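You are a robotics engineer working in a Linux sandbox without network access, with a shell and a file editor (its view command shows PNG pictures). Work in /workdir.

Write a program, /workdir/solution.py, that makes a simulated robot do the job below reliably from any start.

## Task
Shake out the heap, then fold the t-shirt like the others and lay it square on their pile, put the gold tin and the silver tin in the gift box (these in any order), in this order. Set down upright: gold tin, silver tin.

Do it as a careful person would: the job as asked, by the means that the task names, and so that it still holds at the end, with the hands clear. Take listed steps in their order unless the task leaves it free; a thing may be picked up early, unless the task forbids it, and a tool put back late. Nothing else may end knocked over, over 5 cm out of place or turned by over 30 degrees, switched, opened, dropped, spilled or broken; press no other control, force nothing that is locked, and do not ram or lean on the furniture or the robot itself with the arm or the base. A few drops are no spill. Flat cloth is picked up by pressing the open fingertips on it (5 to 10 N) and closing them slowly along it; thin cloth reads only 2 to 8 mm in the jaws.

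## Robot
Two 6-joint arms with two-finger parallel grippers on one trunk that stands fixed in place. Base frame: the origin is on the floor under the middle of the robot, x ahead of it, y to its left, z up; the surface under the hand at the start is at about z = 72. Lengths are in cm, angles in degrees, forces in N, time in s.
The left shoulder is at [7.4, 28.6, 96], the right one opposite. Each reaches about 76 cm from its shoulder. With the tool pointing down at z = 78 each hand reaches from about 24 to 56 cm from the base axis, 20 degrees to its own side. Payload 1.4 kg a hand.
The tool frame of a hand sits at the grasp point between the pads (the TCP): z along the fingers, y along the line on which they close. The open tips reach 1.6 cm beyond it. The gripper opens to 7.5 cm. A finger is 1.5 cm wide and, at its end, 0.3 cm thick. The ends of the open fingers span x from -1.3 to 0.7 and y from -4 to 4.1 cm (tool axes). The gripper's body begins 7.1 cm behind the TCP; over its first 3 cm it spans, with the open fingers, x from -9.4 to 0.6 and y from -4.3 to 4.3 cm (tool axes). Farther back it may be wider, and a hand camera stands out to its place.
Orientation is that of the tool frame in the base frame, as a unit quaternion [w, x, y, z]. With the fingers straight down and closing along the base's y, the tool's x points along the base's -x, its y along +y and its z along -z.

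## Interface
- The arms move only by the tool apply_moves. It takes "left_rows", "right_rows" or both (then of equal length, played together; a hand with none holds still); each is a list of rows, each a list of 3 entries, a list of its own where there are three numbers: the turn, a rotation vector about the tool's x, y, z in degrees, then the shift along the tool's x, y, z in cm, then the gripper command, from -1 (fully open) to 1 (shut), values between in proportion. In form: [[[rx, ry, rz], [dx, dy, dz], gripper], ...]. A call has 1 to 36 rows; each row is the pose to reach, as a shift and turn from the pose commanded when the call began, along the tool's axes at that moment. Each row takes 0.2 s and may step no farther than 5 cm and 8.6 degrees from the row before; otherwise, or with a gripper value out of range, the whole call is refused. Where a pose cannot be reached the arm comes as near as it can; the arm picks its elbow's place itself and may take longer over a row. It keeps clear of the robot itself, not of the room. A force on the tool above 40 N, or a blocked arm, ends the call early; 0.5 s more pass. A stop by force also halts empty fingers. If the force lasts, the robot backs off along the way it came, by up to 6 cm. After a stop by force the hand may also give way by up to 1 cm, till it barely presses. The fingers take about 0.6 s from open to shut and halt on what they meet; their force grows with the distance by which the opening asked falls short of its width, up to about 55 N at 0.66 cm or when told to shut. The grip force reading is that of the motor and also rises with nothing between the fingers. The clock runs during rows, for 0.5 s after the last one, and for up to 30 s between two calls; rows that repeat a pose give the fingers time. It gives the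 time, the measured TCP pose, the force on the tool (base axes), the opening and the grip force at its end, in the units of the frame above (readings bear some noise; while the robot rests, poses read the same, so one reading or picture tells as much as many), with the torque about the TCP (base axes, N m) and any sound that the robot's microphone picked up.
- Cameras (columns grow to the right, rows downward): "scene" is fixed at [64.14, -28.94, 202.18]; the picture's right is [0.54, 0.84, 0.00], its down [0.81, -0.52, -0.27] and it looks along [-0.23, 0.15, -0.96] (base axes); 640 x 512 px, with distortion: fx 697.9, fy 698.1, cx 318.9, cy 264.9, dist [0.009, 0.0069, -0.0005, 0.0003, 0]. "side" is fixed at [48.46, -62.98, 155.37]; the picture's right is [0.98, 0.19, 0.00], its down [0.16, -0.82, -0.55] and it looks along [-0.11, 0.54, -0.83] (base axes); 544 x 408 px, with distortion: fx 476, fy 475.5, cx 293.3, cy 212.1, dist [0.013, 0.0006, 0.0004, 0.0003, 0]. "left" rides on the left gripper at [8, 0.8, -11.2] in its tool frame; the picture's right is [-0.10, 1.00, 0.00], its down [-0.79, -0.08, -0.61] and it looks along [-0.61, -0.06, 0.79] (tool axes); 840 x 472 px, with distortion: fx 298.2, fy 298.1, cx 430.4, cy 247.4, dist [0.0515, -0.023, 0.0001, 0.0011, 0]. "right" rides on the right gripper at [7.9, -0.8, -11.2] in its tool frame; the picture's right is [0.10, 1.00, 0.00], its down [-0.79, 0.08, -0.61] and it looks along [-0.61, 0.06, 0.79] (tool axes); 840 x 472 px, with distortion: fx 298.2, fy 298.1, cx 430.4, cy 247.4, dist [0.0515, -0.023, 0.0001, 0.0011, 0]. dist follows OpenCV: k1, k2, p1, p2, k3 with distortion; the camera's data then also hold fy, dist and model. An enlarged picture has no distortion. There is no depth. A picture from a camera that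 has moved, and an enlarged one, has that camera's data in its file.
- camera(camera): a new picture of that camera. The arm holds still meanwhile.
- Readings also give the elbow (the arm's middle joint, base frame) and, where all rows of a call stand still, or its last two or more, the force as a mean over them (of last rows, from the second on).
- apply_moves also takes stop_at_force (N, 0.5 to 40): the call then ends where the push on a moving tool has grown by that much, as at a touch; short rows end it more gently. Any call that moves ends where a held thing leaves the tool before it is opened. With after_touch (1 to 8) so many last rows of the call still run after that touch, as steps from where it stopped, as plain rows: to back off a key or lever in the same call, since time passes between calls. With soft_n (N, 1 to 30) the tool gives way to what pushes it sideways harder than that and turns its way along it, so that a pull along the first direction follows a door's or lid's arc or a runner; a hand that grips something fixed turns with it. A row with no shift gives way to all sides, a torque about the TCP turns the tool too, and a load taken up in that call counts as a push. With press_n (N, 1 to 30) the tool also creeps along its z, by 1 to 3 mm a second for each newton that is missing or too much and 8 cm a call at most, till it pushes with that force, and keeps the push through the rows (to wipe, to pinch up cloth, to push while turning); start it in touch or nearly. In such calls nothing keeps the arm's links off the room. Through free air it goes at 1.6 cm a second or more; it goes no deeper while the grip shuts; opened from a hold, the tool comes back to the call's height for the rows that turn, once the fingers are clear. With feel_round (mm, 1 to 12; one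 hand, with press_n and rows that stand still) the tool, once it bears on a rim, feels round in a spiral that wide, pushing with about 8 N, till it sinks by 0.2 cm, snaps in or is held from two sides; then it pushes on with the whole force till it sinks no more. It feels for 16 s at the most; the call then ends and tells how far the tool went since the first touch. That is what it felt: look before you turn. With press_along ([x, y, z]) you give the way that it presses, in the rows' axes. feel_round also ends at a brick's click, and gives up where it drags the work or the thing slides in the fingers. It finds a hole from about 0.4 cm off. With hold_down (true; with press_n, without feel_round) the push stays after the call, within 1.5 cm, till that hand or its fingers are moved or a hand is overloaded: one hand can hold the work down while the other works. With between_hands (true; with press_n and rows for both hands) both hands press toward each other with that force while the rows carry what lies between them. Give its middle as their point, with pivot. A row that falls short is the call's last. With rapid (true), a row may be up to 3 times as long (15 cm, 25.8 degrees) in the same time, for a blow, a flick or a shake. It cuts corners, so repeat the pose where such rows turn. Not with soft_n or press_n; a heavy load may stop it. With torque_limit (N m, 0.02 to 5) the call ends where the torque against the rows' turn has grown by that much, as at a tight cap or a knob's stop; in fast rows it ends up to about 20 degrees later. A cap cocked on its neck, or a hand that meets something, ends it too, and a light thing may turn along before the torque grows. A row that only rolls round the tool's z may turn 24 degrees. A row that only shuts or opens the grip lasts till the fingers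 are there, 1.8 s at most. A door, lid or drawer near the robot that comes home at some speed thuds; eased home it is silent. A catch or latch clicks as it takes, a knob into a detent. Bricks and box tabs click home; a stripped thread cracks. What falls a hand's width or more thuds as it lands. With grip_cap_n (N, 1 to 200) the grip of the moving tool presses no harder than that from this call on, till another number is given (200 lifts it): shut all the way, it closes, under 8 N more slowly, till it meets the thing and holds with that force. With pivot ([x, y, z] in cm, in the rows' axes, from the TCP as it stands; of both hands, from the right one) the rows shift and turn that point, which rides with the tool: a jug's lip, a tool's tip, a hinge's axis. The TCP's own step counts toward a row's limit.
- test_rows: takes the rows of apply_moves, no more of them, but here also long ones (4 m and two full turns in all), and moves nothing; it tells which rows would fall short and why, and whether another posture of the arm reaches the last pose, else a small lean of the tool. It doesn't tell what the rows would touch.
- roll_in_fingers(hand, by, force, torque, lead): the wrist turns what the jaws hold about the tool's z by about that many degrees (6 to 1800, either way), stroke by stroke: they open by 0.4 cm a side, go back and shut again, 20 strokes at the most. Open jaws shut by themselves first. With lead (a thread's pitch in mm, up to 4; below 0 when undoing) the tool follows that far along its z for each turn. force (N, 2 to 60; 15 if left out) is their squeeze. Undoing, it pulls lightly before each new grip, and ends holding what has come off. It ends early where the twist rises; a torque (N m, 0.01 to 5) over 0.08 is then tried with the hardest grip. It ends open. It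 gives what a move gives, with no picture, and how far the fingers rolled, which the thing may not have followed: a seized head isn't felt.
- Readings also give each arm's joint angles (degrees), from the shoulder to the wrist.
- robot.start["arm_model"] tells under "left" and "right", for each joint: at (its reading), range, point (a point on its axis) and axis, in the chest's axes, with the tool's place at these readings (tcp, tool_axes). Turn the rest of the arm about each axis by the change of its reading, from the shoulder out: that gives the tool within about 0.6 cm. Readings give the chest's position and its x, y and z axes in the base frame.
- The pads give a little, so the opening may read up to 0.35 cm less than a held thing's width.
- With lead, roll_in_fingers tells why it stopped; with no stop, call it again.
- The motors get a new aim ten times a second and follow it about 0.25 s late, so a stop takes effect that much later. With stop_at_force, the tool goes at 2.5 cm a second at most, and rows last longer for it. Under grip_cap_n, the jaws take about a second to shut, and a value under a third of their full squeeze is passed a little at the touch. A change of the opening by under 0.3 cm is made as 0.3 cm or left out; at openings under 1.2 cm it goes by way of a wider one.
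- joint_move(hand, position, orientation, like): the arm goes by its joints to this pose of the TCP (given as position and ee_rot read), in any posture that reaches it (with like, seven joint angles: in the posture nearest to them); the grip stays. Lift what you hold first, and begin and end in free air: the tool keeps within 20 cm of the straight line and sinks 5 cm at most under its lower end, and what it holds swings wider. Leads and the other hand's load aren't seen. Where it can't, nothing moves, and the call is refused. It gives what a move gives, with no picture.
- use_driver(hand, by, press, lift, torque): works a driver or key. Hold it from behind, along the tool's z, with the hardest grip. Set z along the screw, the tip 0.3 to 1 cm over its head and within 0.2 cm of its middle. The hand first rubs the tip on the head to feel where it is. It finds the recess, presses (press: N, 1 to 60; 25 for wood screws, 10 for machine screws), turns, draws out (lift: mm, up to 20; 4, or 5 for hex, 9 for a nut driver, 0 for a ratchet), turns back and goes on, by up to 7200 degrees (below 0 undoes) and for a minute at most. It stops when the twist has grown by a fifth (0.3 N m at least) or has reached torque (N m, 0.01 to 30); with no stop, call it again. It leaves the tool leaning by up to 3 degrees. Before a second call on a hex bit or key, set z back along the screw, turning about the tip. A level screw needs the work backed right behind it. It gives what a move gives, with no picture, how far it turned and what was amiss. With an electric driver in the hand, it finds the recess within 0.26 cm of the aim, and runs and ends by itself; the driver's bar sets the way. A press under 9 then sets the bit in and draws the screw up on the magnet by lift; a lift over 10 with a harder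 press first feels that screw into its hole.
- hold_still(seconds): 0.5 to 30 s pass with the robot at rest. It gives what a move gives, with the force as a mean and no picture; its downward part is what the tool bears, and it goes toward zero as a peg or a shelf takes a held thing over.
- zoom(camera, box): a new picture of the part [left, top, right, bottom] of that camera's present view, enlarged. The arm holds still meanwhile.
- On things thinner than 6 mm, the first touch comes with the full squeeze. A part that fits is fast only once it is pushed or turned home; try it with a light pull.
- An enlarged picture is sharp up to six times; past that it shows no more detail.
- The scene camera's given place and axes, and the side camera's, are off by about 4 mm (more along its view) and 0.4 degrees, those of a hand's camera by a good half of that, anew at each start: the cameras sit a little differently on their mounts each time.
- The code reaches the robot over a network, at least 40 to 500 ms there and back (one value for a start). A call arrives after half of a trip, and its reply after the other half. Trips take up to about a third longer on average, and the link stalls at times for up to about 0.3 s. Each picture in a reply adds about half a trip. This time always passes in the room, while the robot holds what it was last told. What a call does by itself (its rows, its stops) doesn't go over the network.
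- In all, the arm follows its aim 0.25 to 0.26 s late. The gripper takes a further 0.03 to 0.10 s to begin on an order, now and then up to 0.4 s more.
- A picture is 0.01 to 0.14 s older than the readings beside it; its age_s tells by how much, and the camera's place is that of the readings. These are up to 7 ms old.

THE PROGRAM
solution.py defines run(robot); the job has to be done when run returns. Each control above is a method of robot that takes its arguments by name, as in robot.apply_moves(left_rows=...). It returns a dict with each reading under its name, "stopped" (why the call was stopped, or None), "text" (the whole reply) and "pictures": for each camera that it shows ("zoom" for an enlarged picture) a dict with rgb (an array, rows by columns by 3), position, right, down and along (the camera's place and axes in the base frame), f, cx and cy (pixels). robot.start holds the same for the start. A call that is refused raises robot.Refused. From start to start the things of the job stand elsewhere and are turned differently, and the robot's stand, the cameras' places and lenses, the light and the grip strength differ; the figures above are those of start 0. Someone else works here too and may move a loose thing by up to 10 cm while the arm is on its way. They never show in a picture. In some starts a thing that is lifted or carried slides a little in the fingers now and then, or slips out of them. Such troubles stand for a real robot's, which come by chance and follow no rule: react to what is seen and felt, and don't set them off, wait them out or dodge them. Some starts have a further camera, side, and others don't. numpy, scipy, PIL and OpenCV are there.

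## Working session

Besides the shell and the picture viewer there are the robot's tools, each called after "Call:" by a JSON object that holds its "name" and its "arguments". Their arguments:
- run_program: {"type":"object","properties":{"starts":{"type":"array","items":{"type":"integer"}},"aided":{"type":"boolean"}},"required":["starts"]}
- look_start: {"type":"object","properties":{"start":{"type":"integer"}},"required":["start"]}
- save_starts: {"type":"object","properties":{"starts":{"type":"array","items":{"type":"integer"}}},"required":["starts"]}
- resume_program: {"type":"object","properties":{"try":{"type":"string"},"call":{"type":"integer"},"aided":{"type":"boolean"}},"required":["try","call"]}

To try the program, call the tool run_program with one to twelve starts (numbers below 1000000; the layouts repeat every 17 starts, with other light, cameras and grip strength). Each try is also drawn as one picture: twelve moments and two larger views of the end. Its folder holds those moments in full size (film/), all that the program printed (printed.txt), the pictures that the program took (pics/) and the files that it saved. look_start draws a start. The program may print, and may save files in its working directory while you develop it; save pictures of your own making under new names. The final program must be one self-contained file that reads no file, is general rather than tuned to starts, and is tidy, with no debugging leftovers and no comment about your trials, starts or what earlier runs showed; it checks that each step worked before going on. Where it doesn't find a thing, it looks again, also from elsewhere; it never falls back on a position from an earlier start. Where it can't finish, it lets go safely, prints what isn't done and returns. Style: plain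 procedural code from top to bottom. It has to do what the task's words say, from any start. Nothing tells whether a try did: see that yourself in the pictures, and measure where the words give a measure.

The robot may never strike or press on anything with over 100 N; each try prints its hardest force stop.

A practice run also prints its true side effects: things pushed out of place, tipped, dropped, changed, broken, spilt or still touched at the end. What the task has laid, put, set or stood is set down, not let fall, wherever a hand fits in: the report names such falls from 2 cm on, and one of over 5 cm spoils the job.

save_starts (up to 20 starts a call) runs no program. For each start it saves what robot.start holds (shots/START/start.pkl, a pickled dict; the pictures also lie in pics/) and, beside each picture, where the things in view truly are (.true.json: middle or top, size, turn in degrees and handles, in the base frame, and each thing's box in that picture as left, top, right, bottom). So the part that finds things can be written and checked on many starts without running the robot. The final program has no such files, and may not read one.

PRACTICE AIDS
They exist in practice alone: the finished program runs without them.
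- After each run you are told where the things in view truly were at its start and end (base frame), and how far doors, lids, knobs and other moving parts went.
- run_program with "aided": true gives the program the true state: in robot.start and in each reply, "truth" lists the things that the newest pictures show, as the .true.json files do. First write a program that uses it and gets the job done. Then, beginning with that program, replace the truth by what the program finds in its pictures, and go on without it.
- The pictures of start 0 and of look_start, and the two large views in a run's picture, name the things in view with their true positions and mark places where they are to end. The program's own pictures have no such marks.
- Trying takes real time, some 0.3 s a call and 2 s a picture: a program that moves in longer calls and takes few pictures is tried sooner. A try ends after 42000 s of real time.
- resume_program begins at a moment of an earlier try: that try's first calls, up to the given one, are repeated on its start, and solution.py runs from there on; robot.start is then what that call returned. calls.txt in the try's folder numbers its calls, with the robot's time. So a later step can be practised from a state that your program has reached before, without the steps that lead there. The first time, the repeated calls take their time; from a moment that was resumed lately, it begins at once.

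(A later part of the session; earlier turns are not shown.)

```bash
cd /workdir && wc -l src/*.py && cat src/a_motion.py src/b_vision.py
```

```text
  267 src/a_motion.py
  267 src/b_vision.py
  198 src/c_things.py
  390 src/d_cloth.py
  142 src/e_pile.py
   64 src/t1.py
   34 src/t2.py
   88 src/t3.py
   69 src/x_debug.py
 1519 total
import math

import cv2
import numpy as np
from scipy.spatial.transform import Rotation

TABLE = 72.0
HANDS = ('left', 'right')
SIDE = {'left': 1, 'right': -1}
OTHER = {'left': 'right', 'right': 'left'}
JOINT_LOW = (-148, -88, 2, -88, 2, -118)
JOINT_HIGH = (173, 118, 175, 88, 178, 118)
UPPER_ARM, FOREARM = 26.4, 25.22
JOINT_STIFFNESS = np.array([8000, 8000, 1000])  # shoulder, elbow, wrist in N cm per radian

# A hand's pose is [x, y, z, bearing, tilt, roll, opening]: the fingers lean by
# tilt from straight down toward the bearing; with roll 0 the jaws close level.
X, Y, Z, BEARING, TILT, ROLL, OPENING = range(7)
aimed = {}
reading = {}
place = {}


class Failed(Exception):
    pass


# ---------------------------------------------------------------- geometry

def unit(degrees):
    return np.array([math.cos(math.radians(degrees)), math.sin(math.radians(degrees))])


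def heading(v):
    return math.degrees(math.atan2(v[1], v[0]))


def wrap(degrees, period=360.0):
    return (degrees + period / 2) % period - period / 2


def tool_axes(bearing, tilt, roll):
    cb, sb, ct, st, cr, sr = (f(math.radians(a)) for a in (bearing, tilt, roll) for f in (math.cos, math.sin))
    x, y = (-ct * cb, -ct * sb, -st), (-sb, cb, 0.0)
    return ([cr * a - sr * b for a, b in zip(x, y)], [cr * b + sr * a for a, b in zip(x, y)],
            [st * cb, st * sb, -ct])


def rotation(pose):
    return np.array(tool_axes(*pose[BEARING:OPENING])).T


def posture(hand, pose):
    """The joint angles at a pose in radians, and the cm left to the stretched arm."""
    side = SIDE[hand]
    x, _, z = tool_axes(*pose[BEARING:OPENING])
    wrist = [pose[i] - 4.4 * x[i] - 16.63 * z[i] - o for i, o in enumerate((6, 30 * side, 96))]
    swing = math.atan2(wrist[1], wrist[0])
    c, s = math.cos(swing), math.sin(swing)
    sideways = math.asin(max(-1, min(1, c * z[1] - s * z[0])))
    pitch = math.atan2(-z[2], c * z[0] + s * z[1])
    pitch += 2 * math.pi * (pitch < -math.pi / 2)
    out = math.hypot(wrist[0], wrist[1]) - 7.4 * math.cos(pitch) - 2
    up = wrist[2] + 7.4 * math.sin(pitch)
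    spare = UPPER_ARM + FOREARM - math.hypot(out, up)
    span = min(max(math.hypot(out, up), 2.0), UPPER_ARM + FOREARM - 1e-6)
    shoulder = math.atan2(out, up) - math.acos((UPPER_ARM ** 2 + span ** 2 - FOREARM ** 2) / (2 * UPPER_ARM * span))
    elbow = math.pi + 0.24 - math.acos((UPPER_ARM ** 2 + FOREARM ** 2 - span ** 2) / (2 * UPPER_ARM * FOREARM))
    x0 = (-math.sin(pitch) * c, -math.sin(pitch) * s, -math.cos(pitch))
    y0 = (z[1] * x0[2] - z[2] * x0[1], z[2] * x0[0] - z[0] * x0[2], z[0] * x0[1] - z[1] * x0[0])
    roll = math.atan2(sum(a * b for a, b in zip(x, y0)), sum(a * b for a, b in zip(x, x0)))
    return (-side * swing, shoulder, elbow, pitch - shoulder - elbow + math.pi / 2,
            math.pi / 2 + side * sideways, -side * roll), spare


def joint_margin(hand, pose):
    """Degrees left to the nearest joint limit or to the stretched arm."""
    joints, spare = posture(hand, pose)
    return min(5 * spare, *(min(math.degrees(q) - low, high - math.degrees(q))
                            for q, low, high in zip(joints, JOINT_LOW, JOINT_HIGH)))


def pressing(hand, pose, force):
    """The pose to command so that the soft arm stays at this one and presses down with that force."""
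    (swing, shoulder, elbow, wrist, _, _), _ = posture(hand, pose)
    along = unit(-SIDE[hand] * math.degrees(swing))
    tcp = np.array([(pose[:2] - (6, 30 * SIDE[hand])) @ along, pose[Z]])
    joints = np.cumsum([(2, 96), UPPER_ARM * np.array([math.sin(shoulder), math.cos(shoulder)]),
                        FOREARM * np.array([math.sin(shoulder + elbow - 0.24), math.cos(shoulder + elbow - 0.24)])], 0)
    arms = tcp - joints
    turns = force * arms[:, 0] / JOINT_STIFFNESS
    command = shifted(pose, (*(along * (turns @ arms[:, 1])), -turns @ arms[:, 0]))
    command[TILT] -= math.degrees(turns.sum())
    return command


def outward(hand, point):
    return heading((point[0] - 6, point[1] - 30 * SIDE[hand]))


def with_reach(hand, pose, margin=6):
    """The pose with the nearest tilt that the arm reaches, or None."""
    trial = [float(v) for v in pose]
    for change in range(0, 111, 2):
        for tilt in (pose[TILT] + change, pose[TILT] - change):
            trial[TILT] = tilt
            if min(-10, pose[TILT]) <= tilt <= 110 and joint_margin(hand, trial) > margin:
                return np.array(trial)
    return None


def at(hand, point, bearing=None, tilt=0, roll=0, opening=None):
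    """A pose within reach; close to the trunk the fingers lean back so that the wrist clears it."""
    if tilt == 0 and abs(point[1]) < 40:
        tilt = np.interp(point[0], (25, 31), (-12, 0))
    pose = np.array([*point, outward(hand, point) if bearing is None else bearing, tilt, roll,
                     np.nan if opening is None else opening], float)
    for margin in (13, 8, 3):
        reached = with_reach(hand, pose, margin)
        if reached is not None:
            return reached
    return pose


def shifted(pose, by=(0, 0, 0), opening=None):
    pose = np.array(pose, float)
    pose[:3] += by
    if opening is not None:
        pose[OPENING] = opening
    return pose


# ------------------------------------------------------------------ motion

def position(hand):
    return np.array(reading[hand + '_position'], float)


def gap(hand):
    return reading[hand + '_grip_width']


def measured_axes(hand):
    w, x, y, z = reading[hand + '_ee_rot']
    return Rotation.from_quat([x, y, z, w]).as_matrix()


def take_measured_pose(hand):
    axes, ahead = measured_axes(hand), outward(hand, position(hand))
    bearing = ahead + wrap(heading(axes[:2, 2]) - ahead, 180)
    tilt = math.degrees(math.atan2(axes[:2, 2] @ unit(bearing), -axes[2, 2]))
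    plain = np.array(tool_axes(bearing, tilt, 0))
    roll = math.degrees(math.atan2(-axes[:, 0] @ plain[1], axes[:, 0] @ plain[0]))
    opening = aimed[hand][OPENING] if hand in aimed else gap(hand)
    aimed[hand] = np.array([*position(hand), bearing, tilt, wrap(bearing + roll - ahead) + ahead - bearing, opening])


def as_rows(hand, poses):
    base = rotation(aimed[hand]).T
    return [[Rotation.from_matrix(base @ rotation(p)).as_rotvec(degrees=True).tolist(),
             (base @ (p[:3] - aimed[hand][:3])).tolist(), float(np.clip(1 - p[OPENING] / 3.75, -1, 1))] for p in poses]


def reaches(robot, hand, *poses):
    rows = as_rows(hand, [shifted(pose, opening=aimed[hand][OPENING]) for pose in poses])
    return 'short' not in robot.test_rows(**{hand + '_rows': rows})['text']


def play(robot, rows, **options):
    """Plays one pose a row for each hand; False if the rows were cut short."""
    count = len(next(iter(rows.values())))
    for first in range(0, count, 36):
        arguments = {}
        for hand, poses in rows.items():
            arguments[hand + '_rows'] = as_rows(hand, poses[first:first + 36])
            aimed[hand] = poses[first:first + 36][-1].copy()
        reading.update(robot.apply_moves(**arguments, **options))
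        leeway = 3 if 'out of reach' in reading['text'] else 9
        astray = any(np.linalg.norm(position(hand) - aimed[hand][:3]) > leeway for hand in rows)
        if reading['stopped'] or astray:
            for hand in rows:
                turning = astray or np.abs(rows[hand][first] - aimed[hand])[BEARING:OPENING].max() > 1
                if turning:
                    take_measured_pose(hand)
                aimed[hand][:3] = position(hand)
            return False
    return True


def plan(legs, step, turn):
    """Rows along straight legs, each a dict of poses, with the tilt kept within reach."""
    hands = [hand for hand in HANDS if any(hand in leg for leg in legs)]
    now = {hand: aimed[hand] for hand in hands}
    rows = {hand: [] for hand in hands}
    for leg in legs:
        goal = {hand: np.where(np.isnan(leg.get(hand, now[hand])), now[hand], leg.get(hand, now[hand]))
                for hand in hands}
        parts = 1 + int(max(np.abs((goal[h] - now[h])[:OPENING] / [3, 3, 3, 8, 8, 8]).max() for h in hands))
        tracks, effort = {}, np.zeros(parts)
        for hand in hands:
            track = np.linspace(now[hand], goal[hand], parts + 1)
            for pose in track[1:]:
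                reached = with_reach(hand, pose, np.interp(pose[Z] - TABLE, (6, 10), (3, 9)))
                if reached is not None:
                    pose[TILT] = reached[TILT]
            turns = Rotation.from_matrix([rotation(pose) for pose in track])
            effort = np.maximum(effort, np.maximum(np.linalg.norm(np.diff(track[:, :3], axis=0), axis=1) / step,
                                                   np.degrees((turns[:-1].inv() * turns[1:]).magnitude()) / turn))
            tracks[hand] = track
        effort = np.concatenate([[0], np.cumsum(effort + 1e-6)])
        moments = np.linspace(0, effort[-1], max(int(math.ceil(effort[-1])), leg.get('rows', 1)) + 1)[1:]
        for hand in hands:
            rows[hand] += list(np.stack([np.interp(moments, effort, column) for column in tracks[hand].T], 1))
            now[hand] = tracks[hand][-1]
    return rows


def move(robot, *legs, step=4.7, turn=7.9, **options):
    """Moves along the legs from where the hands are read to be, which takes out the arms' sag."""
    hands = [hand for hand in HANDS if any(hand in leg for leg in legs)]
    for hand in hands:
        askew = Rotation.from_matrix(measured_axes(hand).T @ rotation(aimed[hand])).magnitude()
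        if askew > math.radians(4.5) and np.linalg.norm(reading[hand + '_ft_force']) < 3:
            take_measured_pose(hand)
        aimed[hand][:3] = position(hand)
    done = play(robot, plan(legs, step, turn), **options)
    if 'other arm' in reading['text']:
        play(robot, plan([{hand: here(hand, (0, 4 * SIDE[hand], 0)) for hand in hands}], step, turn))
    elif not done and "robot's body" in reading['text']:
        play(robot, plan([{hand: here(hand, (4, 0, 0.5)) for hand in hands}], step, turn))
    return done


def go(robot, *legs, **options):
    if not move(robot, *legs, **options):
        raise Failed('a move was cut short')


def here(hand, by=(0, 0, 0), opening=None):
    return shifted([*position(hand), *aimed[hand][BEARING:]], by, opening)


def parked(hand, opening=None):
    return at(hand, (26, 42, 100) if hand == 'left' else (22, -54, 100), opening=opening)


def park(robot, *hands):
    for _ in range(3):
        lifts = {hand: here(hand, (0, 0, max(0, 88 - position(hand)[2]))) for hand in hands}
        if move(robot, lifts, {hand: parked(hand) for hand in hands}):
            return


def facing(hand, point, yaw, tilt=0):
    """The jaws close across yaw; the fingers lean outward as far as the reach asks."""
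    bearing = outward(hand, point)
    return at(hand, point, bearing, tilt, np.clip(wrap(yaw - bearing), -102, 102))


def tips_on(pose, z):
    """The pose shifted so that its fingertips, not its grasp point, are over its place and at this height."""
    return shifted(pose, np.array([0, 0, z + 0.3 - pose[Z]]) - 1.6 * rotation(pose)[:, 2])


def let_go(robot, *hands, opening=3):
    move(robot, {hand: here(hand, (0, 0, 0.3), opening) for hand in hands})
    move(robot, {hand: here(hand, (0, 0, 10)) for hand in hands})


# ------------------------------------------------------------------ vision
# Pictures are redrawn as maps of a level plane; what a camera doesn't show is NaN.

PIXELS = 4
MAP_X, MAP_Y = np.meshgrid(np.arange(-40, 100, 1 / PIXELS), np.arange(-110, 70, 1 / PIXELS), indexing='ij')
MAP = np.stack([MAP_X, MAP_Y], -1).astype(np.float32)


def turned(points, degrees):
    c, s = unit(degrees)
    return np.asarray(points, float) @ np.array([[c, s], [-s, c]])


def distance(a, b):
    return np.linalg.norm(np.asarray(a)[..., :2] - np.asarray(b)[..., :2], axis=-1)


def project(picture, points):
    offset = np.asarray(points, np.float32) - np.float32(picture['position'])
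    depth = offset @ np.float32(picture['along'])
    depth = np.where(depth < 1, np.nan, depth)
    x, y = offset @ np.float32(picture['right']) / depth, offset @ np.float32(picture['down']) / depth
    k1, k2, p1, p2, k3 = picture.get('dist', (0, 0, 0, 0, 0))
    r2 = x * x + y * y
    scale = np.where(r2 > 3.2, np.nan, 1 + r2 * (k1 + r2 * (k2 + r2 * k3)))
    u = x * scale + 2 * p1 * x * y + p2 * (r2 + 2 * x * x)
    v = y * scale + p1 * (r2 + 2 * y * y) + 2 * p2 * x * y
    return np.stack([picture['cx'] + picture['f'] * u, picture['cy'] + picture.get('fy', picture['f']) * v], -1)


def balanced(rgb):
    """The colours scaled so that the light table is white."""
    rgb = cv2.GaussianBlur(rgb, (0, 0), 0.7).astype(np.float32)
    some = rgb[::4, ::4].reshape(-1, 3)
    some = some[some.min(1) > 0.6 * some.max(1)]
    return rgb / np.median(some[some.sum(1) >= np.percentile(some.sum(1), 60)], 0)


def blank_gripper(picture, hand):
    half = gap(hand) / 2
    finger = [(0.9, -0.2, 1.9), (0.9, 0.5, 1.9), (-1.5, -0.2, 1.9), (1, 3.4, -5), (1, -0.3, -6), (-5, -0.3, -4)]
    parts = [[(x, side * (half + y), z) for x, y, z in finger] for side in (1, -1)]
    parts.append([(x, side * max(4.6, half + 3.2), z) for side in (1, -1) for x, z in ((1, -5.8), (-1, -9), (-6, -4))])
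    for part in parts:
        pixels = project(picture, position(hand) + np.array(part) @ measured_axes(hand).T)
        outline = cv2.convexHull(np.int32(pixels[~np.isnan(pixels).any(1)]))
        cv2.fillConvexPoly(picture['colour'], outline, (np.nan,) * 3)


def snap(robot, camera):
    picture = dict(robot.camera(camera=camera)['pictures'][camera])
    picture['colour'] = balanced(picture['rgb'])
    if camera in HANDS:
        blank_gripper(picture, camera)
    return picture


def top_view(picture, z):
    pixels = project(picture, np.dstack([MAP, np.full_like(MAP[..., 0], z)]))
    return cv2.remap(picture['colour'], np.nan_to_num(pixels, nan=-99).astype(np.float32), None, cv2.INTER_LINEAR,
                     borderValue=(np.nan,) * 3)


def known(view):
    return ~np.isnan(view[..., 0])


def teal(view):
    r, g, b = np.moveaxis(view, -1, 0)
    return (g - r > 0.18 * (g + r)) & (b > 0.8 * g) & (b < 1.2 * g) & (g > 0.05)


def red(view):
    r, g, b = np.moveaxis(view, -1, 0)
    return (r > 1.7 * g) & (r > 1.7 * b) & (g < 1.45 * b) & (r > 0.12)


def ochre(view):
    """The gold tin, the wooden board and the badge on the shirts."""
    r, g, b = np.moveaxis(view, -1, 0)
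    return (r > 1.45 * b) & (g > 1.2 * b) & (r > 1.03 * g) & (r < 1.7 * g) & (r > 0.15)


def pale(view, least=0.6):
    return (view.min(-1) > 0.75 * view.max(-1)) & (view.mean(-1) > least)


def morph(mask, operation, radius):
    size = 2 * int(round(radius * PIXELS)) + 1
    disc = cv2.getStructuringElement(cv2.MORPH_ELLIPSE, (size, size))
    return cv2.morphologyEx(mask.astype(np.uint8), operation, disc) > 0


def patches(mask, least):
    """The connected patches of at least that area, largest first, with their holes filled."""
    outlines = cv2.findContours(mask.astype(np.uint8), cv2.RETR_EXTERNAL, cv2.CHAIN_APPROX_NONE)[0]
    outlines = [o for o in outlines if cv2.contourArea(o) >= least * PIXELS ** 2]
    return [cv2.drawContours(np.zeros(mask.shape, np.uint8), [o], -1, 1, -1) > 0
            for o in sorted(outlines, key=cv2.contourArea, reverse=True)]


def sample(image, points):
    index = np.round((np.asarray(points) - MAP[0, 0]) * PIXELS).astype(int)
    return image[np.clip(index[..., 0], 0, image.shape[0] - 1), np.clip(index[..., 1], 0, image.shape[1] - 1)]


def grid(reach):
    steps = np.arange(-int(reach * PIXELS), int(reach * PIXELS) + 1) / PIXELS
    return np.stack(np.meshgrid(steps, steps, indexing='ij'), -1)


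def depth_in(points, centre, angle, size):
    """How far the points lie inside a rectangle; below zero outside it."""
    return np.min(np.array(size) / 2 - abs(turned(points - np.asarray(centre), -angle)), -1)


def fit_rectangle(score, size, near, reach, angles, band=1.5):
    """The centre, angle and quality of the rectangle with most score inside and least outside its border.

    Only a band along the border counts; with none, the whole inside does.
    """
    offsets = grid(int(math.hypot(*size) / 2 + 2))
    near = np.round(np.asarray(near[:2], float) * PIXELS) / PIXELS
    window = np.nan_to_num(sample(score, near + grid(offsets.max() + reach))).astype(np.float32)

    def best_at(angle):
        depth = depth_in(offsets, (0, 0), angle, size)
        kernel = np.float32(np.clip(3 * depth, -1, 1) * np.clip(band - abs(depth), 0, 1) if band else depth > 0)
        response = cv2.matchTemplate(window, kernel, cv2.TM_CCORR) / abs(kernel).sum()
        return near + grid(reach).reshape(-1, 2)[response.argmax()], float(angle), float(response.max())

    rough = max(map(best_at, angles), key=lambda fit: fit[2])
    return max(map(best_at, rough[1] + np.arange(-3, 3.1, 0.5)), key=lambda fit: fit[2])


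# ------------------------------------------------------ tray, box and tins

TRAY_SIZE, TRAY_FLOOR = (27.0, 15.0), 72.4
BOX_SIZE, BOX_FLOOR, BOX_RIM = (12.5, 12.5), 72.8, 77.4
TIN_RADIUS, TIN_HEIGHT = 2.05, 5.8


def footprint(picture, colour, low, high):
    """1 under an upright thing of this colour, -1 beside it and 0 where the picture doesn't tell."""
    views = [top_view(picture, z) for z in (low, high)]
    beside = (known(views[0]) & ~colour(views[0])) | (known(views[1]) & ~colour(views[1]))
    return (colour(views[0]) & colour(views[1])).astype(np.float32) - beside


def find_box(picture, near=None):
    score = footprint(picture, red, TRAY_FLOOR + 0.2, BOX_RIM)
    guesses = [MAP[patch].mean(0) for patch in patches(score > 0, 40)[:4]] if near is None else [near]
    fits = [fit_rectangle(score, BOX_SIZE, guess, 11, range(-45, 45, 5)) for guess in guesses]
    best = max(fits, key=lambda fit: fit[2], default=None)
    return best if best and best[2] > (0.62 if near is None else 0.35) else None


def find_tray(picture, near, angles):
    view = top_view(picture, TRAY_FLOOR + 0.3)
    around = view.mean(-1)[(distance(MAP, near) < 24) & pale(view, 0.3)]
    light = np.percentile(around, 70) if len(around) else 1
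    score = np.clip((0.68 - view.mean(-1) / light) / 0.15, -1, 1) * (view.min(-1) > 0.6 * view.max(-1))
    fit = fit_rectangle(score, TRAY_SIZE, near, 12, angles)
    return fit if fit[2] > 0.25 else None


def find_tin(picture, kind, near, reach):
    """The middle of the gold or the silver tin, from the outline of its lid, sides and foot, or None."""
    eye, lid = np.array(picture['position']), TRAY_FLOOR + TIN_HEIGHT
    view = top_view(picture, lid)
    slopes = np.stack(np.gradient(cv2.GaussianBlur(np.log(view + 0.1), (0, 0), 0.6), axis=(0, 1)), -1)
    spots = np.round(np.asarray(near[:2]) * PIXELS) / PIXELS + grid(reach)

    def edge(angle, depth):
        points = eye[:2] + (spots + TIN_RADIUS * unit(angle) - eye[:2]) * (eye[2] - lid) / (eye[2] - lid + depth)
        slope = np.nan_to_num(sample(slopes, points))
        across, along = (np.linalg.norm(slope @ unit(angle + turn), axis=-1) for turn in (0, 90))
        return (across - along) / (np.hypot(across, along) + 0.05)

    outline = [(angle, 0) for angle in range(0, 360, 15)]
    if eye[2] < lid + 30:
        front = heading(eye[:2] - near[:2])
        outline += [(front + side * 80, depth) for side in (1, -1) for depth in (1, 2, 3, 4, 5)]
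        outline += [(front + angle, TIN_HEIGHT) for angle in range(-75, 76, 15)]
    colour = ochre(view) if kind == 'gold' else pale(view, 0.15 if eye[2] < lid + 30 else 0.42)
    share = np.mean([sample(colour, spots + 1.4 * unit(angle)) for angle in range(0, 360, 30)], 0)
    score = np.mean([edge(*point) for point in outline], 0) * np.clip(share / 0.6, 0, 1)
    log('tin', kind, score.max())
    return spots[score > 0.95 * score.max()].mean(0) if score.max() > 0.25 else None


def find_edge(view, tray):
    """The direction across the table's near edge and the edge's distance from the robot's axis."""
    shade = np.where(pale(view, 0.2), np.log(view.mean(-1) + 0.05), np.nan)
    along = np.arange(-45, 45, 0.5)[:, None]
    steps = []
    for angle in range(round(tray[1]) - 28, round(tray[1]) + 29):
        across = tray[0] @ unit(angle) + np.arange(-32, -10, 0.25)[:, None, None]
        lines = sample(shade, across * unit(angle) + (along + tray[0] @ unit(angle + 90)) * unit(angle + 90))
        rises = np.clip(np.minimum(lines[6:], lines[5:-1]) - np.maximum(lines[:-6], lines[1:-5]), -0.2, 0.2)
        seam = np.clip(lines[5:-1] - np.fmin(lines[2:-4], lines[3:-3]), 0, 0.2)
        score = np.nansum((rises + seam) * (lines[6:] > -0.35), 1)
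        steps.append((score.max(), angle, float(across[score.argmax() + 3, 0, 0])))
    return max(steps)[1:]


# ----------------------------------------------------------- pile and table

PILE_SIZE, PILE_TOP = (24.4, 21.5), 78.8
BOARD_SIZE, BOARD_TOP = (30.0, 25.0), 72.6


def cloth_colour(view):
    """The shirts' teal with their print."""
    plain = teal(view)
    return plain | (known(view) & morph(plain, cv2.MORPH_CLOSE, 0.75))


def badge(view):
    return morph(ochre(view) & morph(teal(view), cv2.MORPH_CLOSE, 5), cv2.MORPH_OPEN, 0.5)


def find_pile(picture, near=None):
    """The middle of the pile and the direction from its badge to its collar, or None."""
    score = footprint(picture, lambda view: cloth_colour(view) | badge(view), BOARD_TOP + 1, PILE_TOP - 1)
    if near is None:
        board = morph(ochre(top_view(picture, BOARD_TOP)), cv2.MORPH_OPEN, 0.25)
        found = patches(score > 0, 200)
        if not found:
            return None
        near = MAP[max(found, key=lambda patch: (morph(patch, cv2.MORPH_DILATE, 5) & ~patch & board).sum())].mean(0)
    centre, angle, quality = fit_rectangle(score, (23, 23), near, 9, range(-45, 45, 5))
    mark = badge(top_view(picture, PILE_TOP)) & (depth_in(MAP, centre, angle, (23, 23)) > 0)
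    if quality < 0.2 or mark.sum() < 4 * PIXELS ** 2:
        return None
    upward = heading(centre - MAP[mark].mean(0))
    return fit_rectangle(score, PILE_SIZE, centre, 3, upward + wrap(angle - upward, 90) + np.arange(-5, 6, 5))


def arm_shadow(picture, z):
    """The part of the map that the arms hide from a fixed camera."""
    shadow = np.zeros(MAP_X.shape, np.uint8)
    eye = np.array(picture['position'])
    for hand in HANDS:
        axes = measured_axes(hand)
        wrist = position(hand) - 4.4 * axes[:, 0] - 14 * axes[:, 2]
        elbow = np.array(reading[hand + '_elbow'])
        chain = [(6, 30 * SIDE[hand], 96), elbow, wrist - 8 * axes[:, 2], wrist, wrist + axes @ (12, 0, 2)]
        for point in np.vstack([np.linspace(a, b, 10) for a, b in zip(chain, chain[1:])]):
            scale = (eye[2] - z) / max(eye[2] - point[2], 10)
            row, column = (eye[:2] + (point[:2] - eye[:2]) * scale - MAP[0, 0]) * PIXELS
            cv2.circle(shadow, (int(column), int(row)), int(6 * scale * PIXELS), 1, -1)
    return shadow > 0


def overview(robot, z, wanted):
    """The scene camera's map, filled in from the side camera where it lacks something wanted."""
    view = np.full((*MAP_X.shape, 3), np.nan, np.float32)
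    for camera in ('scene', 'side'):
        if camera in place['cameras'] and (wanted & ~known(view)).sum() > 8 * PIXELS ** 2:
            picture = snap(robot, camera)
            more = top_view(picture, z)
            fresh = ~known(view) & (~arm_shadow(picture, z) | cloth_colour(more) | badge(more))
            view[fresh] = more[fresh]
    return view
```

```bash
cd /workdir && cat src/d_cloth.py
```

```text
# ----------------------------------------------------------- seeing the shirt

CLOTH = TABLE + 0.5
SHIRT_WIDTH = 34.6


def see_shirt(robot, level=CLOTH):
    """A map of the table and the shirt's patch on it."""
    zone = (MAP_X > place['edge'] - 1) & (depth_in(MAP, *place['pile'][:2], BOARD_SIZE) < -1)
    view = overview(robot, level, (abs(MAP_X - 52) < 14) & (abs(MAP_Y - place['middle']) < 22))
    for hand in (None, *HANDS):
        if hand and not holds(hand):
            more = top_view(look_at(robot, hand, (48, 25 * SIDE[hand] - 15), 38), level)
            view = np.where(np.isnan(more), view, more)
            park(robot, hand)
        found = patches(morph(cloth_colour(view) | badge(view), cv2.MORPH_CLOSE, 0.5) & zone, 60)
        if found:
            dump('shirt', view, found[:1])
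            return view, found[0]
    raise Failed('the shirt was not found')


def tip_of(shirt, direction, hand=None):
    """The outermost point of the cloth in this direction, of those that the hand reaches."""
    points = MAP[shirt & (MAP_X > max(place['edge'] + 1, 23))]
    beyond = np.maximum(distance(points, (6, 30 * SIDE[hand])) - 64, 0) if hand else 0
    return points[np.argmax(points @ unit(direction) - 3 * beyond)]


def hem_corners(view, shirt):
    """The corners of a straight, square-ended far edge as long as the hem, or None."""
    bare = known(view) & ~shirt
    for turn in (0, 20, -20):
        corners = {hand: tip_of(shirt, turn + 35 * SIDE[hand]) for hand in HANDS}
        left, right = corners.values()
        angle = heading(left - right) - 90
        line = np.linspace(left, right, 30)[3:-3]
        straight = not (sample(bare, line - 2.5 * unit(angle)) | sample(shirt, line + 3.5 * unit(angle))).any()
        square = all(not sample(shirt, tip + turned((-8, 4 * SIDE[hand]), angle))
                     and not sample(bare, tip + turned((-9, -4 * SIDE[hand]), angle)) for hand, tip in corners.items())
        log('hem?', distance(left, right), straight, square)
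        if 27 < distance(left, right) < 39 and abs(angle) < 30 and line[:, 0].mean() > 46 and straight and square:
            return corners
    return None


def collar_of_open_shirt(view, shirt):
    """Where the collar is if the shirt lies open, stretched away from the hands; else None."""
    def flaws(collar):
        down, across = collar[0] - MAP_X, abs(MAP_Y - collar[1])
        body = (across < SHIRT_WIDTH / 2 - 2.5) & (down > np.maximum(2.5, across - 5)) & (down < 26)
        around = (across > 29) | (down < 0.45 * across - 5)
        return ((body & known(view) & ~shirt).sum() + (around & shirt).sum()) / PIXELS ** 2

    top = tip_of(shirt, 0)[0]
    collar = min((np.array([top, place['middle'] + aside]) for aside in (0, 1.5, -1.5, 3, -3)), key=flaws)
    log('collar', collar, flaws(collar))
    return collar if flaws(collar) < 12 and 57 < top < 68 else None


def chest_is_up(view, shirt):
    warm = (view[..., 0] > 1.15 * view[..., 2]) & (view[..., 0] > 0.35)
    return (warm & morph(shirt, cv2.MORPH_ERODE, 1)).sum() > 3 * PIXELS ** 2


def straight_edge(shirt, rough):
    """The middle, outward direction and length of the straight edge that faces about this way."""
    border = MAP[shirt & ~morph(shirt, cv2.MORPH_ERODE, 0.25)]
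    border = border[sample(shirt, border - 2 * unit(rough)) & ~sample(shirt, border + 1.5 * unit(rough))]
    heights = [border @ unit(angle) for angle in rough + np.arange(-24, 25, 2)]
    points = border[max((abs(h - level) < 0.8 for h in heights for level in h[::4]), key=np.sum)]
    along = np.linalg.svd(points - points.mean(0), full_matrices=False)[2][0]
    low, high = np.percentile((points - points.mean(0)) @ along, (1, 99))
    return points.mean(0) + along * (low + high) / 2, rough + wrap(heading(along) + 90 - rough, 180), high - low


def end_of(shirt, start, direction):
    """Where the cloth ends on the way from a point on it."""
    line = start + np.arange(0, 45, 0.125)[:, None] * unit(direction)
    return line[np.argmin(sample(shirt, line))]


# ---------------------------------------------------------- handling the shirt

misfit = {hand: np.zeros(2) for hand in HANDS}  # from the map to a hand's own readings, as last measured


def holds(hand):
    return aimed[hand][OPENING] == 0 and gap(hand) > 0.02


def carry(robot, *legs, **options):
    go(robot, *legs, **options)
    if not all(holds(hand) for hand in HANDS if hand in legs[-1]):
        raise Failed('the shirt slipped out')


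def measure_misfit(robot, hand, view, spot, level):
    """How far from its place on the map the hand's own camera sees the cloth round the spot."""
    near, reach = np.round(spot * PIXELS) / PIXELS, 4.5
    seen = sample(top_view(snap(robot, hand), level), near + grid(10))
    mapped = sample(view, near + grid(10 + reach))
    weight = np.exp(-distance(grid(10), (0, 0)) / 3.5) * known(seen)
    cost = sum(cv2.matchTemplate(np.float32(known(mapped) & (teal(mapped) == cloth)),
                                 np.float32(weight * (teal(seen) != cloth)), cv2.TM_CCORR) for cloth in (True, False))
    misfit[hand] = -grid(reach).reshape(-1, 2)[np.argmin(cost + 0.5 * distance(grid(reach), (0, 0)) ** 2)]
    log('misfit', hand, spot, misfit[hand], cost.min())
    if not teal(seen).any():
        raise Failed('the shirt is not where it was seen')
    return misfit[hand]


def on_table(hand, spot, yaw=None, tilt=0):
    """The pose with both fingertips on the table round the spot."""
    bearing = outward(hand, spot) if yaw is None else yaw
    return tips_on(at(hand, (*spot, TABLE + 2), bearing, tilt), TABLE)


def pinch(robot, view, poses, width=3.0, force=6, pinned=(0, 0), level=CLOTH):
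    """Looks from close above, presses the open fingertips on the cloth and closes them along it; False at a miss.

    The finger that lies in the pinned direction stays where it is while the other one closes.
    """
    spots = {hand: pose[:2] + 1.6 * rotation(pose)[:2, 2] for hand, pose in poses.items()}
    go(robot, *({hand: shifted(pose, (0, 0, up), 7.5) for hand, pose in poses.items()} for up in (10, 5)))
    poses = {hand: shifted(pose, (*measure_misfit(robot, hand, view, spots[hand], level), 0), width)
             for hand, pose in poses.items()}

    def jaws(opening, press, up=0):
        by = (*np.multiply(pinned, (width - opening) / 2), up)
        return {hand: pressing(hand, shifted(pose, by, opening), press) for hand, pose in poses.items()}

    move(robot, {**jaws(width, 0, 2 + level - TABLE), 'rows': 2})
    move(robot, poses, jaws(width, force - 1), {**jaws(width, force - 0.5), 'rows': 2},
         {**jaws(0, force + 1), 'rows': round(3 + width)}, {**jaws(0, force - 1), 'rows': 3}, jaws(0, 0, 2.5), step=1.3)
    missed = [hand for hand in poses if not holds(hand) or gap(hand) > 1.3 + width / 4]
    if missed:
        let_go(robot, *missed)
    return not missed


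def take_tip(robot, view, shirt, hand, tip, width=3.0, yaw=None):
    """Pinches the cloth just inside the tip, and farther in after a miss."""
    for reach in (4, 9, 14):
        spot = MAP[shirt & (distance(MAP, tip) < reach)].mean(0)
        if pinch(robot, view, {hand: on_table(hand, spot, yaw)}, width):
            return
    raise Failed('the fingers did not catch the cloth')


def abreast(centre, z, width, angle=0, jaws=12):
    """The hands side by side across the angle, turned toward each other by jaws."""
    return {hand: facing(hand, (*(centre + SIDE[hand] * width / 2 * unit(angle + 90)), z), angle - SIDE[hand] * jaws)
            for hand in HANDS}


def lifted(up, *hands):
    return {hand: here(hand, (0, 0, up)) for hand in hands}


def apart():
    return float(np.linalg.norm(position('left') - position('right')))


def shake(robot, *hands):
    play(robot, {hand: [shifted(aimed[hand], (0, 0, -10)), aimed[hand]] * 2 for hand in hands}, rapid=True)


# ------------------------------------------------------------- shaking it out

def take_heap(robot):
    _, heap = see_shirt(robot)
    depth = cv2.distanceTransform(np.uint8(heap), cv2.DIST_L2, 3)
    top = at('right', (*MAP[depth == depth.max()][0], TABLE + 5.5), opening=4)
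    move(robot, {'right': shifted(top, (0, 0, 12))}, {'right': top, 'rows': 4}, {'right': shifted(top, opening=0)})


def draw_out(robot):
    """The right hand shakes the shirt and trails it over the table, which leaves a corner at the far end."""
    x, start = max(42, place['edge'] + 13), min(place['middle'] + 20, 10)
    carry(robot, lifted(12, 'right'), {'right': at('right', (x, (start + position('right')[1]) / 2, 131))})
    shake(robot, 'right')
    carry(robot, {'right': at('right', (x, start, 126))}, {'right': at('right', (x, start - 51, TABLE + 5))})
    return see_shirt(robot)


def lower(robot, width):
    """Brings the hands down on the table, with the cloth between them slack."""
    near = max(place['edge'] + 7, 31)
    go(robot, abreast((near - 1, place['middle']), 80, width - 3), abreast((near, place['middle']), 76, width - 4))


def take_far_corners(robot):
    """Ends with two corners that lie far apart in the hands."""
    if all(map(holds, HANDS)):
        lower(robot, max(apart(), 32))
    elif holds('left'):
        x = max(42, place['edge'] + 13)
        go(robot, lifted(8, 'left'), {'left': at('left', (x, place['middle'], 125))},
           {'left': at('left', (x, place['middle'] + 18, TABLE + 4))})
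    if holds('left'):
        let_go(robot, 'left')
    park(robot, *(hand for hand in HANDS if not holds(hand)))
    if not holds('right'):
        view, shirt = see_shirt(robot)
        take_tip(robot, view, shirt, 'right', tip_of(shirt, -70, 'right'), 4)
    for wanted in (52, 42, 0):
        view, shirt = draw_out(robot)
        tip = tip_of(shirt, 90)
        hand = 'left' if distance(tip, position('right')) > wanted + 2 else 'right'
        log('strip', distance(tip, position('right')), 'held', which(position('right')), 'tip', which(tip))
        if hand == 'right':
            let_go(robot, 'right')
        take_tip(robot, view, shirt, hand, tip, 4)
        if hand == 'left':
            return


def pull_taut(robot):
    carry(robot, lifted(8, *HANDS), abreast((48, place['middle']), 123, max(apart() - 2, 36)))
    while reading['right_ft_force'][1] - reading['left_ft_force'][1] < 7 and apart() < 53:
        carry(robot, abreast((48, place['middle']), 123, apart() + 4.5))
    log('spread', apart(), reading['right_ft_force'][1] - reading['left_ft_force'][1])
    return apart() - 1


def spread(robot, width, far, drop):
    """Both hands shake the hanging shirt and lay it on the table from far away toward the robot."""
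    shake(robot, *HANDS)
    carry(robot, abreast((far, place['middle']), TABLE + drop, width), {'rows': 2},
          abreast((far - 33, place['middle']), TABLE + drop - 31, width), step=4)
    view = see_shirt(robot)
    log('LAID', width, [which(position(hand)) for hand in HANDS])
    return view


def take_hem(robot):
    """The hands take turns at the farthest tip till they hold the sleeves, which lays the hem out straight."""
    hand = None
    for _ in range(4):
        width = pull_taut(robot)
        view, shirt = spread(robot, width, np.clip(place['edge'] + 35, 61, 67), 41)
        corners, tip = hem_corners(view, shirt), tip_of(shirt, 0)
        lower(robot, width)
        hand = OTHER[hand] if hand else min(HANDS, key=lambda hand: distance(tip, position(hand)))
        if not corners and not reaches(robot, hand, on_table(hand, tip - (4, SIDE[hand]))):
            hand = OTHER[hand]
        for hand, tip in (corners or {hand: tip_of(shirt, 0, hand)}).items():
            log('take', hand, which(tip))
            let_go(robot, hand)
            take_tip(robot, view, shirt, hand, tip)
        if corners:
            return
    raise Failed('the hem was not found')


def swap_hands(robot):
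    """Turns the shirt round: both corners are laid to the left and each is taken by the other hand."""
    near = np.array([max(place['edge'] + 5, 32), min(place['middle'] + 23, 10)])
    far = np.array([56, near[1] - 9])
    carry(robot, abreast((46, place['middle']), 121, 28),
          *({'left': at('left', (near[0], y, z), tilt=36), 'right': at('right', (far[0], y - 9, z))}
            for y, z in ((-15, 116), (near[1] - 19, 93), (near[1], 76))))
    let_go(robot, *HANDS)
    park(robot, *HANDS)
    for hand, spot, way, yaw in (('right', near, 113, 0), ('left', far, 45, None)):
        view, shirt = see_shirt(robot)
        tip = tip_of(shirt & (distance(MAP, spot) < distance(MAP[shirt], spot).min() + 8), way)
        log('swap', which(tip))
        take_tip(robot, view, shirt, hand, tip, yaw=yaw)
        if hand == 'right':
            carry(robot, lifted(6, 'right'), {'right': facing('right', (near[0] + 1, far[1] - 21, 82), 0)})


def open_out(robot):
    """Ends with the shirt on its chest and the hem's corners in the hands; gives the collar's place."""
    take_far_corners(robot)
    take_hem(robot)
    for _ in range(3):
        carry(robot, lifted(8, *HANDS), abreast((48, place['middle']), 123, SHIRT_WIDTH - 2))
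        view, shirt = spread(robot, SHIRT_WIDTH - 2, 61, 49)
        collar = collar_of_open_shirt(view, shirt)
        if chest_is_up(view, shirt):
            swap_hands(robot)
        elif collar is not None:
            return collar
    raise Failed('the shirt did not open out')


# -------------------------------------------------------------------- folding

def fold_in_half(robot, collar):
    """Lays the hem over the shoulders."""
    width, middle = SHIRT_WIDTH - 0.6, place['middle']
    end = {hand: collar[0] - 2 + np.clip(misfit[hand][0], -1.5, 1.5) for hand in HANDS}

    def hem(back, z, slack):
        return {hand: abreast((end[hand] - back, middle), z, width - slack, jaws=0)[hand] for hand in HANDS}

    carry(robot, hem(21, 93, 0), step=3)
    carry(robot, hem(6, 83, 0), hem(0, 76, 1.5), step=3)
    carry(robot, hem(0, 75, 2))
    let_go(robot, *HANDS)
    park(robot, *HANDS)


def see_half_fold(robot, rough):
    view, shirt = see_shirt(robot)
    middle, angle, length = straight_edge(shirt, rough)
    depths = [distance(end_of(shirt, start, angle + 180), start) + 2
              for start in middle + turned([(-2, -10), (-2, 0), (-2, 10)], angle)]
    log('HALF', middle, angle, length, depths)
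    if length < 27 or min(depths) < 20 or max(depths) > 27.5:
        raise Failed('the fold across the shirt is crooked')
    return view, shirt, middle, angle


def turn_over(robot):
    """Lifts the halved shirt by its fold and draws it over the table's edge, which lays it smooth with the chest up."""
    view, shirt, middle, angle = see_half_fold(robot, 180)
    ends = {hand: end_of(shirt, middle + turned((-3, -15.3 * SIDE[hand]), angle), angle) for hand in HANDS}
    if not pinch(robot, view, {hand: on_table(hand, end, -90 * SIDE[hand]) for hand, end in ends.items()}, 4):
        raise Failed('the fingers did not catch the fold')
    width, y, brink = SHIRT_WIDTH - 1.6, place['middle'], max(place['edge'] - 4, 16)
    fold = np.array([59.5, y + 5])
    carry(robot, abreast((42, y), 90, width - 2, 0, 90), abreast((38, y), 101, width, 0, 90), step=3.5)
    move(robot, abreast((brink, y), 101, width, 0, 90), abreast((brink, y), 90, width, 0, 90), step=3.5)
    carry(robot, abreast((brink + 11, y), 86, width, 0, 90), abreast((50, y + 2), 79, width, 10, 90),
          abreast(fold - 2 * unit(20), 74.5, width - 1, 20, 90), abreast(fold, 74.2, width - 2, 20, 90),
          abreast(fold - 1.5 * unit(20), 74.2, width - 3, 20, 90), step=2.5)
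    let_go(robot, *HANDS)
    park(robot, *HANDS)


FOLDED = (24.0, 21.0)
ASLANT = -80  # the collar's direction at which both hands reach all of the folded shirt


def take_side_line(robot):
    """Takes both ends of the line along which the shirt's left side is to be folded under."""
    view, shirt, middle, angle = see_half_fold(robot, 20)
    mark = badge(view) & shirt
    if mark.sum() < 10 * PIXELS ** 2:
        raise Failed('the chest is not on top')
    line = MAP[mark].mean(0) + turned((-3, FOLDED[1] / 2 - 0.5), angle)
    foot = end_of(shirt, line, angle)
    shoulder = end_of(shirt, line, angle + 180) + 3 * unit(angle)
    log('side line', foot, shoulder, MAP[mark].mean(0))
    if not (pinch(robot, view, {'left': on_table('left', foot - 0.5 * unit(angle), angle - 90)}, 5)
            and pinch(robot, view, {'right': on_table('right', shoulder, angle, 22)}, 7, 8)):
        raise Failed('the fingers did not catch the side')
    return {'left': (2.5, 0.7, 90), 'right': (distance(foot, shoulder), 3.2, 180)}


def fold_sides(robot, grips, centres, direction, level):
    """Lays the hanging shirt away from the robot and then back over itself, so that both sides end up under the chest.

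    A grip tells how far from the packet's foot the hand holds, how much cloth is in its jaws and how these are turned.
    """
    def line(out, up, lying=0, taut=1.0):
        poses = {}
        for hand, (along, caught, yaw) in grips.items():
            offset = (along - FOLDED[0] / 2 - SIDE[hand] * taut / 2, out + caught * unit(lying)[1])
            spot, z = centres[hand] + turned(offset, direction), level + up - caught * unit(lying)[0]
            poses[hand] = tips_on(facing(hand, (*spot, z + 1), direction + yaw, 26 if hand == 'left' else 0), z)
        return poses

    half, width = FOLDED[1] / 2, FOLDED[1]
    carry(robot, line(half - 17, width + 20), {'rows': 2}, step=3.5)
    carry(robot, line(half - 17, width + 18), line(half, width + 1), step=2.5)
    carry(robot, line(half, width + 1))
    snap(robot, 'side')
    carry(robot, line(-2, 9, 20), line(2 - half, 3, 70), line(-half, 1.5, 90, 0), step=2.5)
    carry(robot, line(-half, 1.2, 90, 0))
    snap(robot, 'side')
    move(robot, {hand: here(hand, opening=2.5) for hand in HANDS})
    move(robot, {hand: here(hand, -4 * rotation(aimed[hand])[:, 2]) for hand in HANDS}, step=2)
    park(robot, *HANDS)


def fold_on_table(robot):
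    fold_in_half(robot, open_out(robot))
    turn_over(robot)
    grips = take_side_line(robot)
    centre = np.array([max(place['edge'] + 16, 44), place['middle'] + 10])
    raised = abreast((46, centre[1] - 2), 100, apart(), -30, 0)
    carry(robot, lifted(8, *HANDS), {'left': raised['left'], 'right': facing('right', raised['right'][:3], 60, 22)}, step=3)
    fold_sides(robot, grips, dict.fromkeys(HANDS, centre), ASLANT, TABLE)
```

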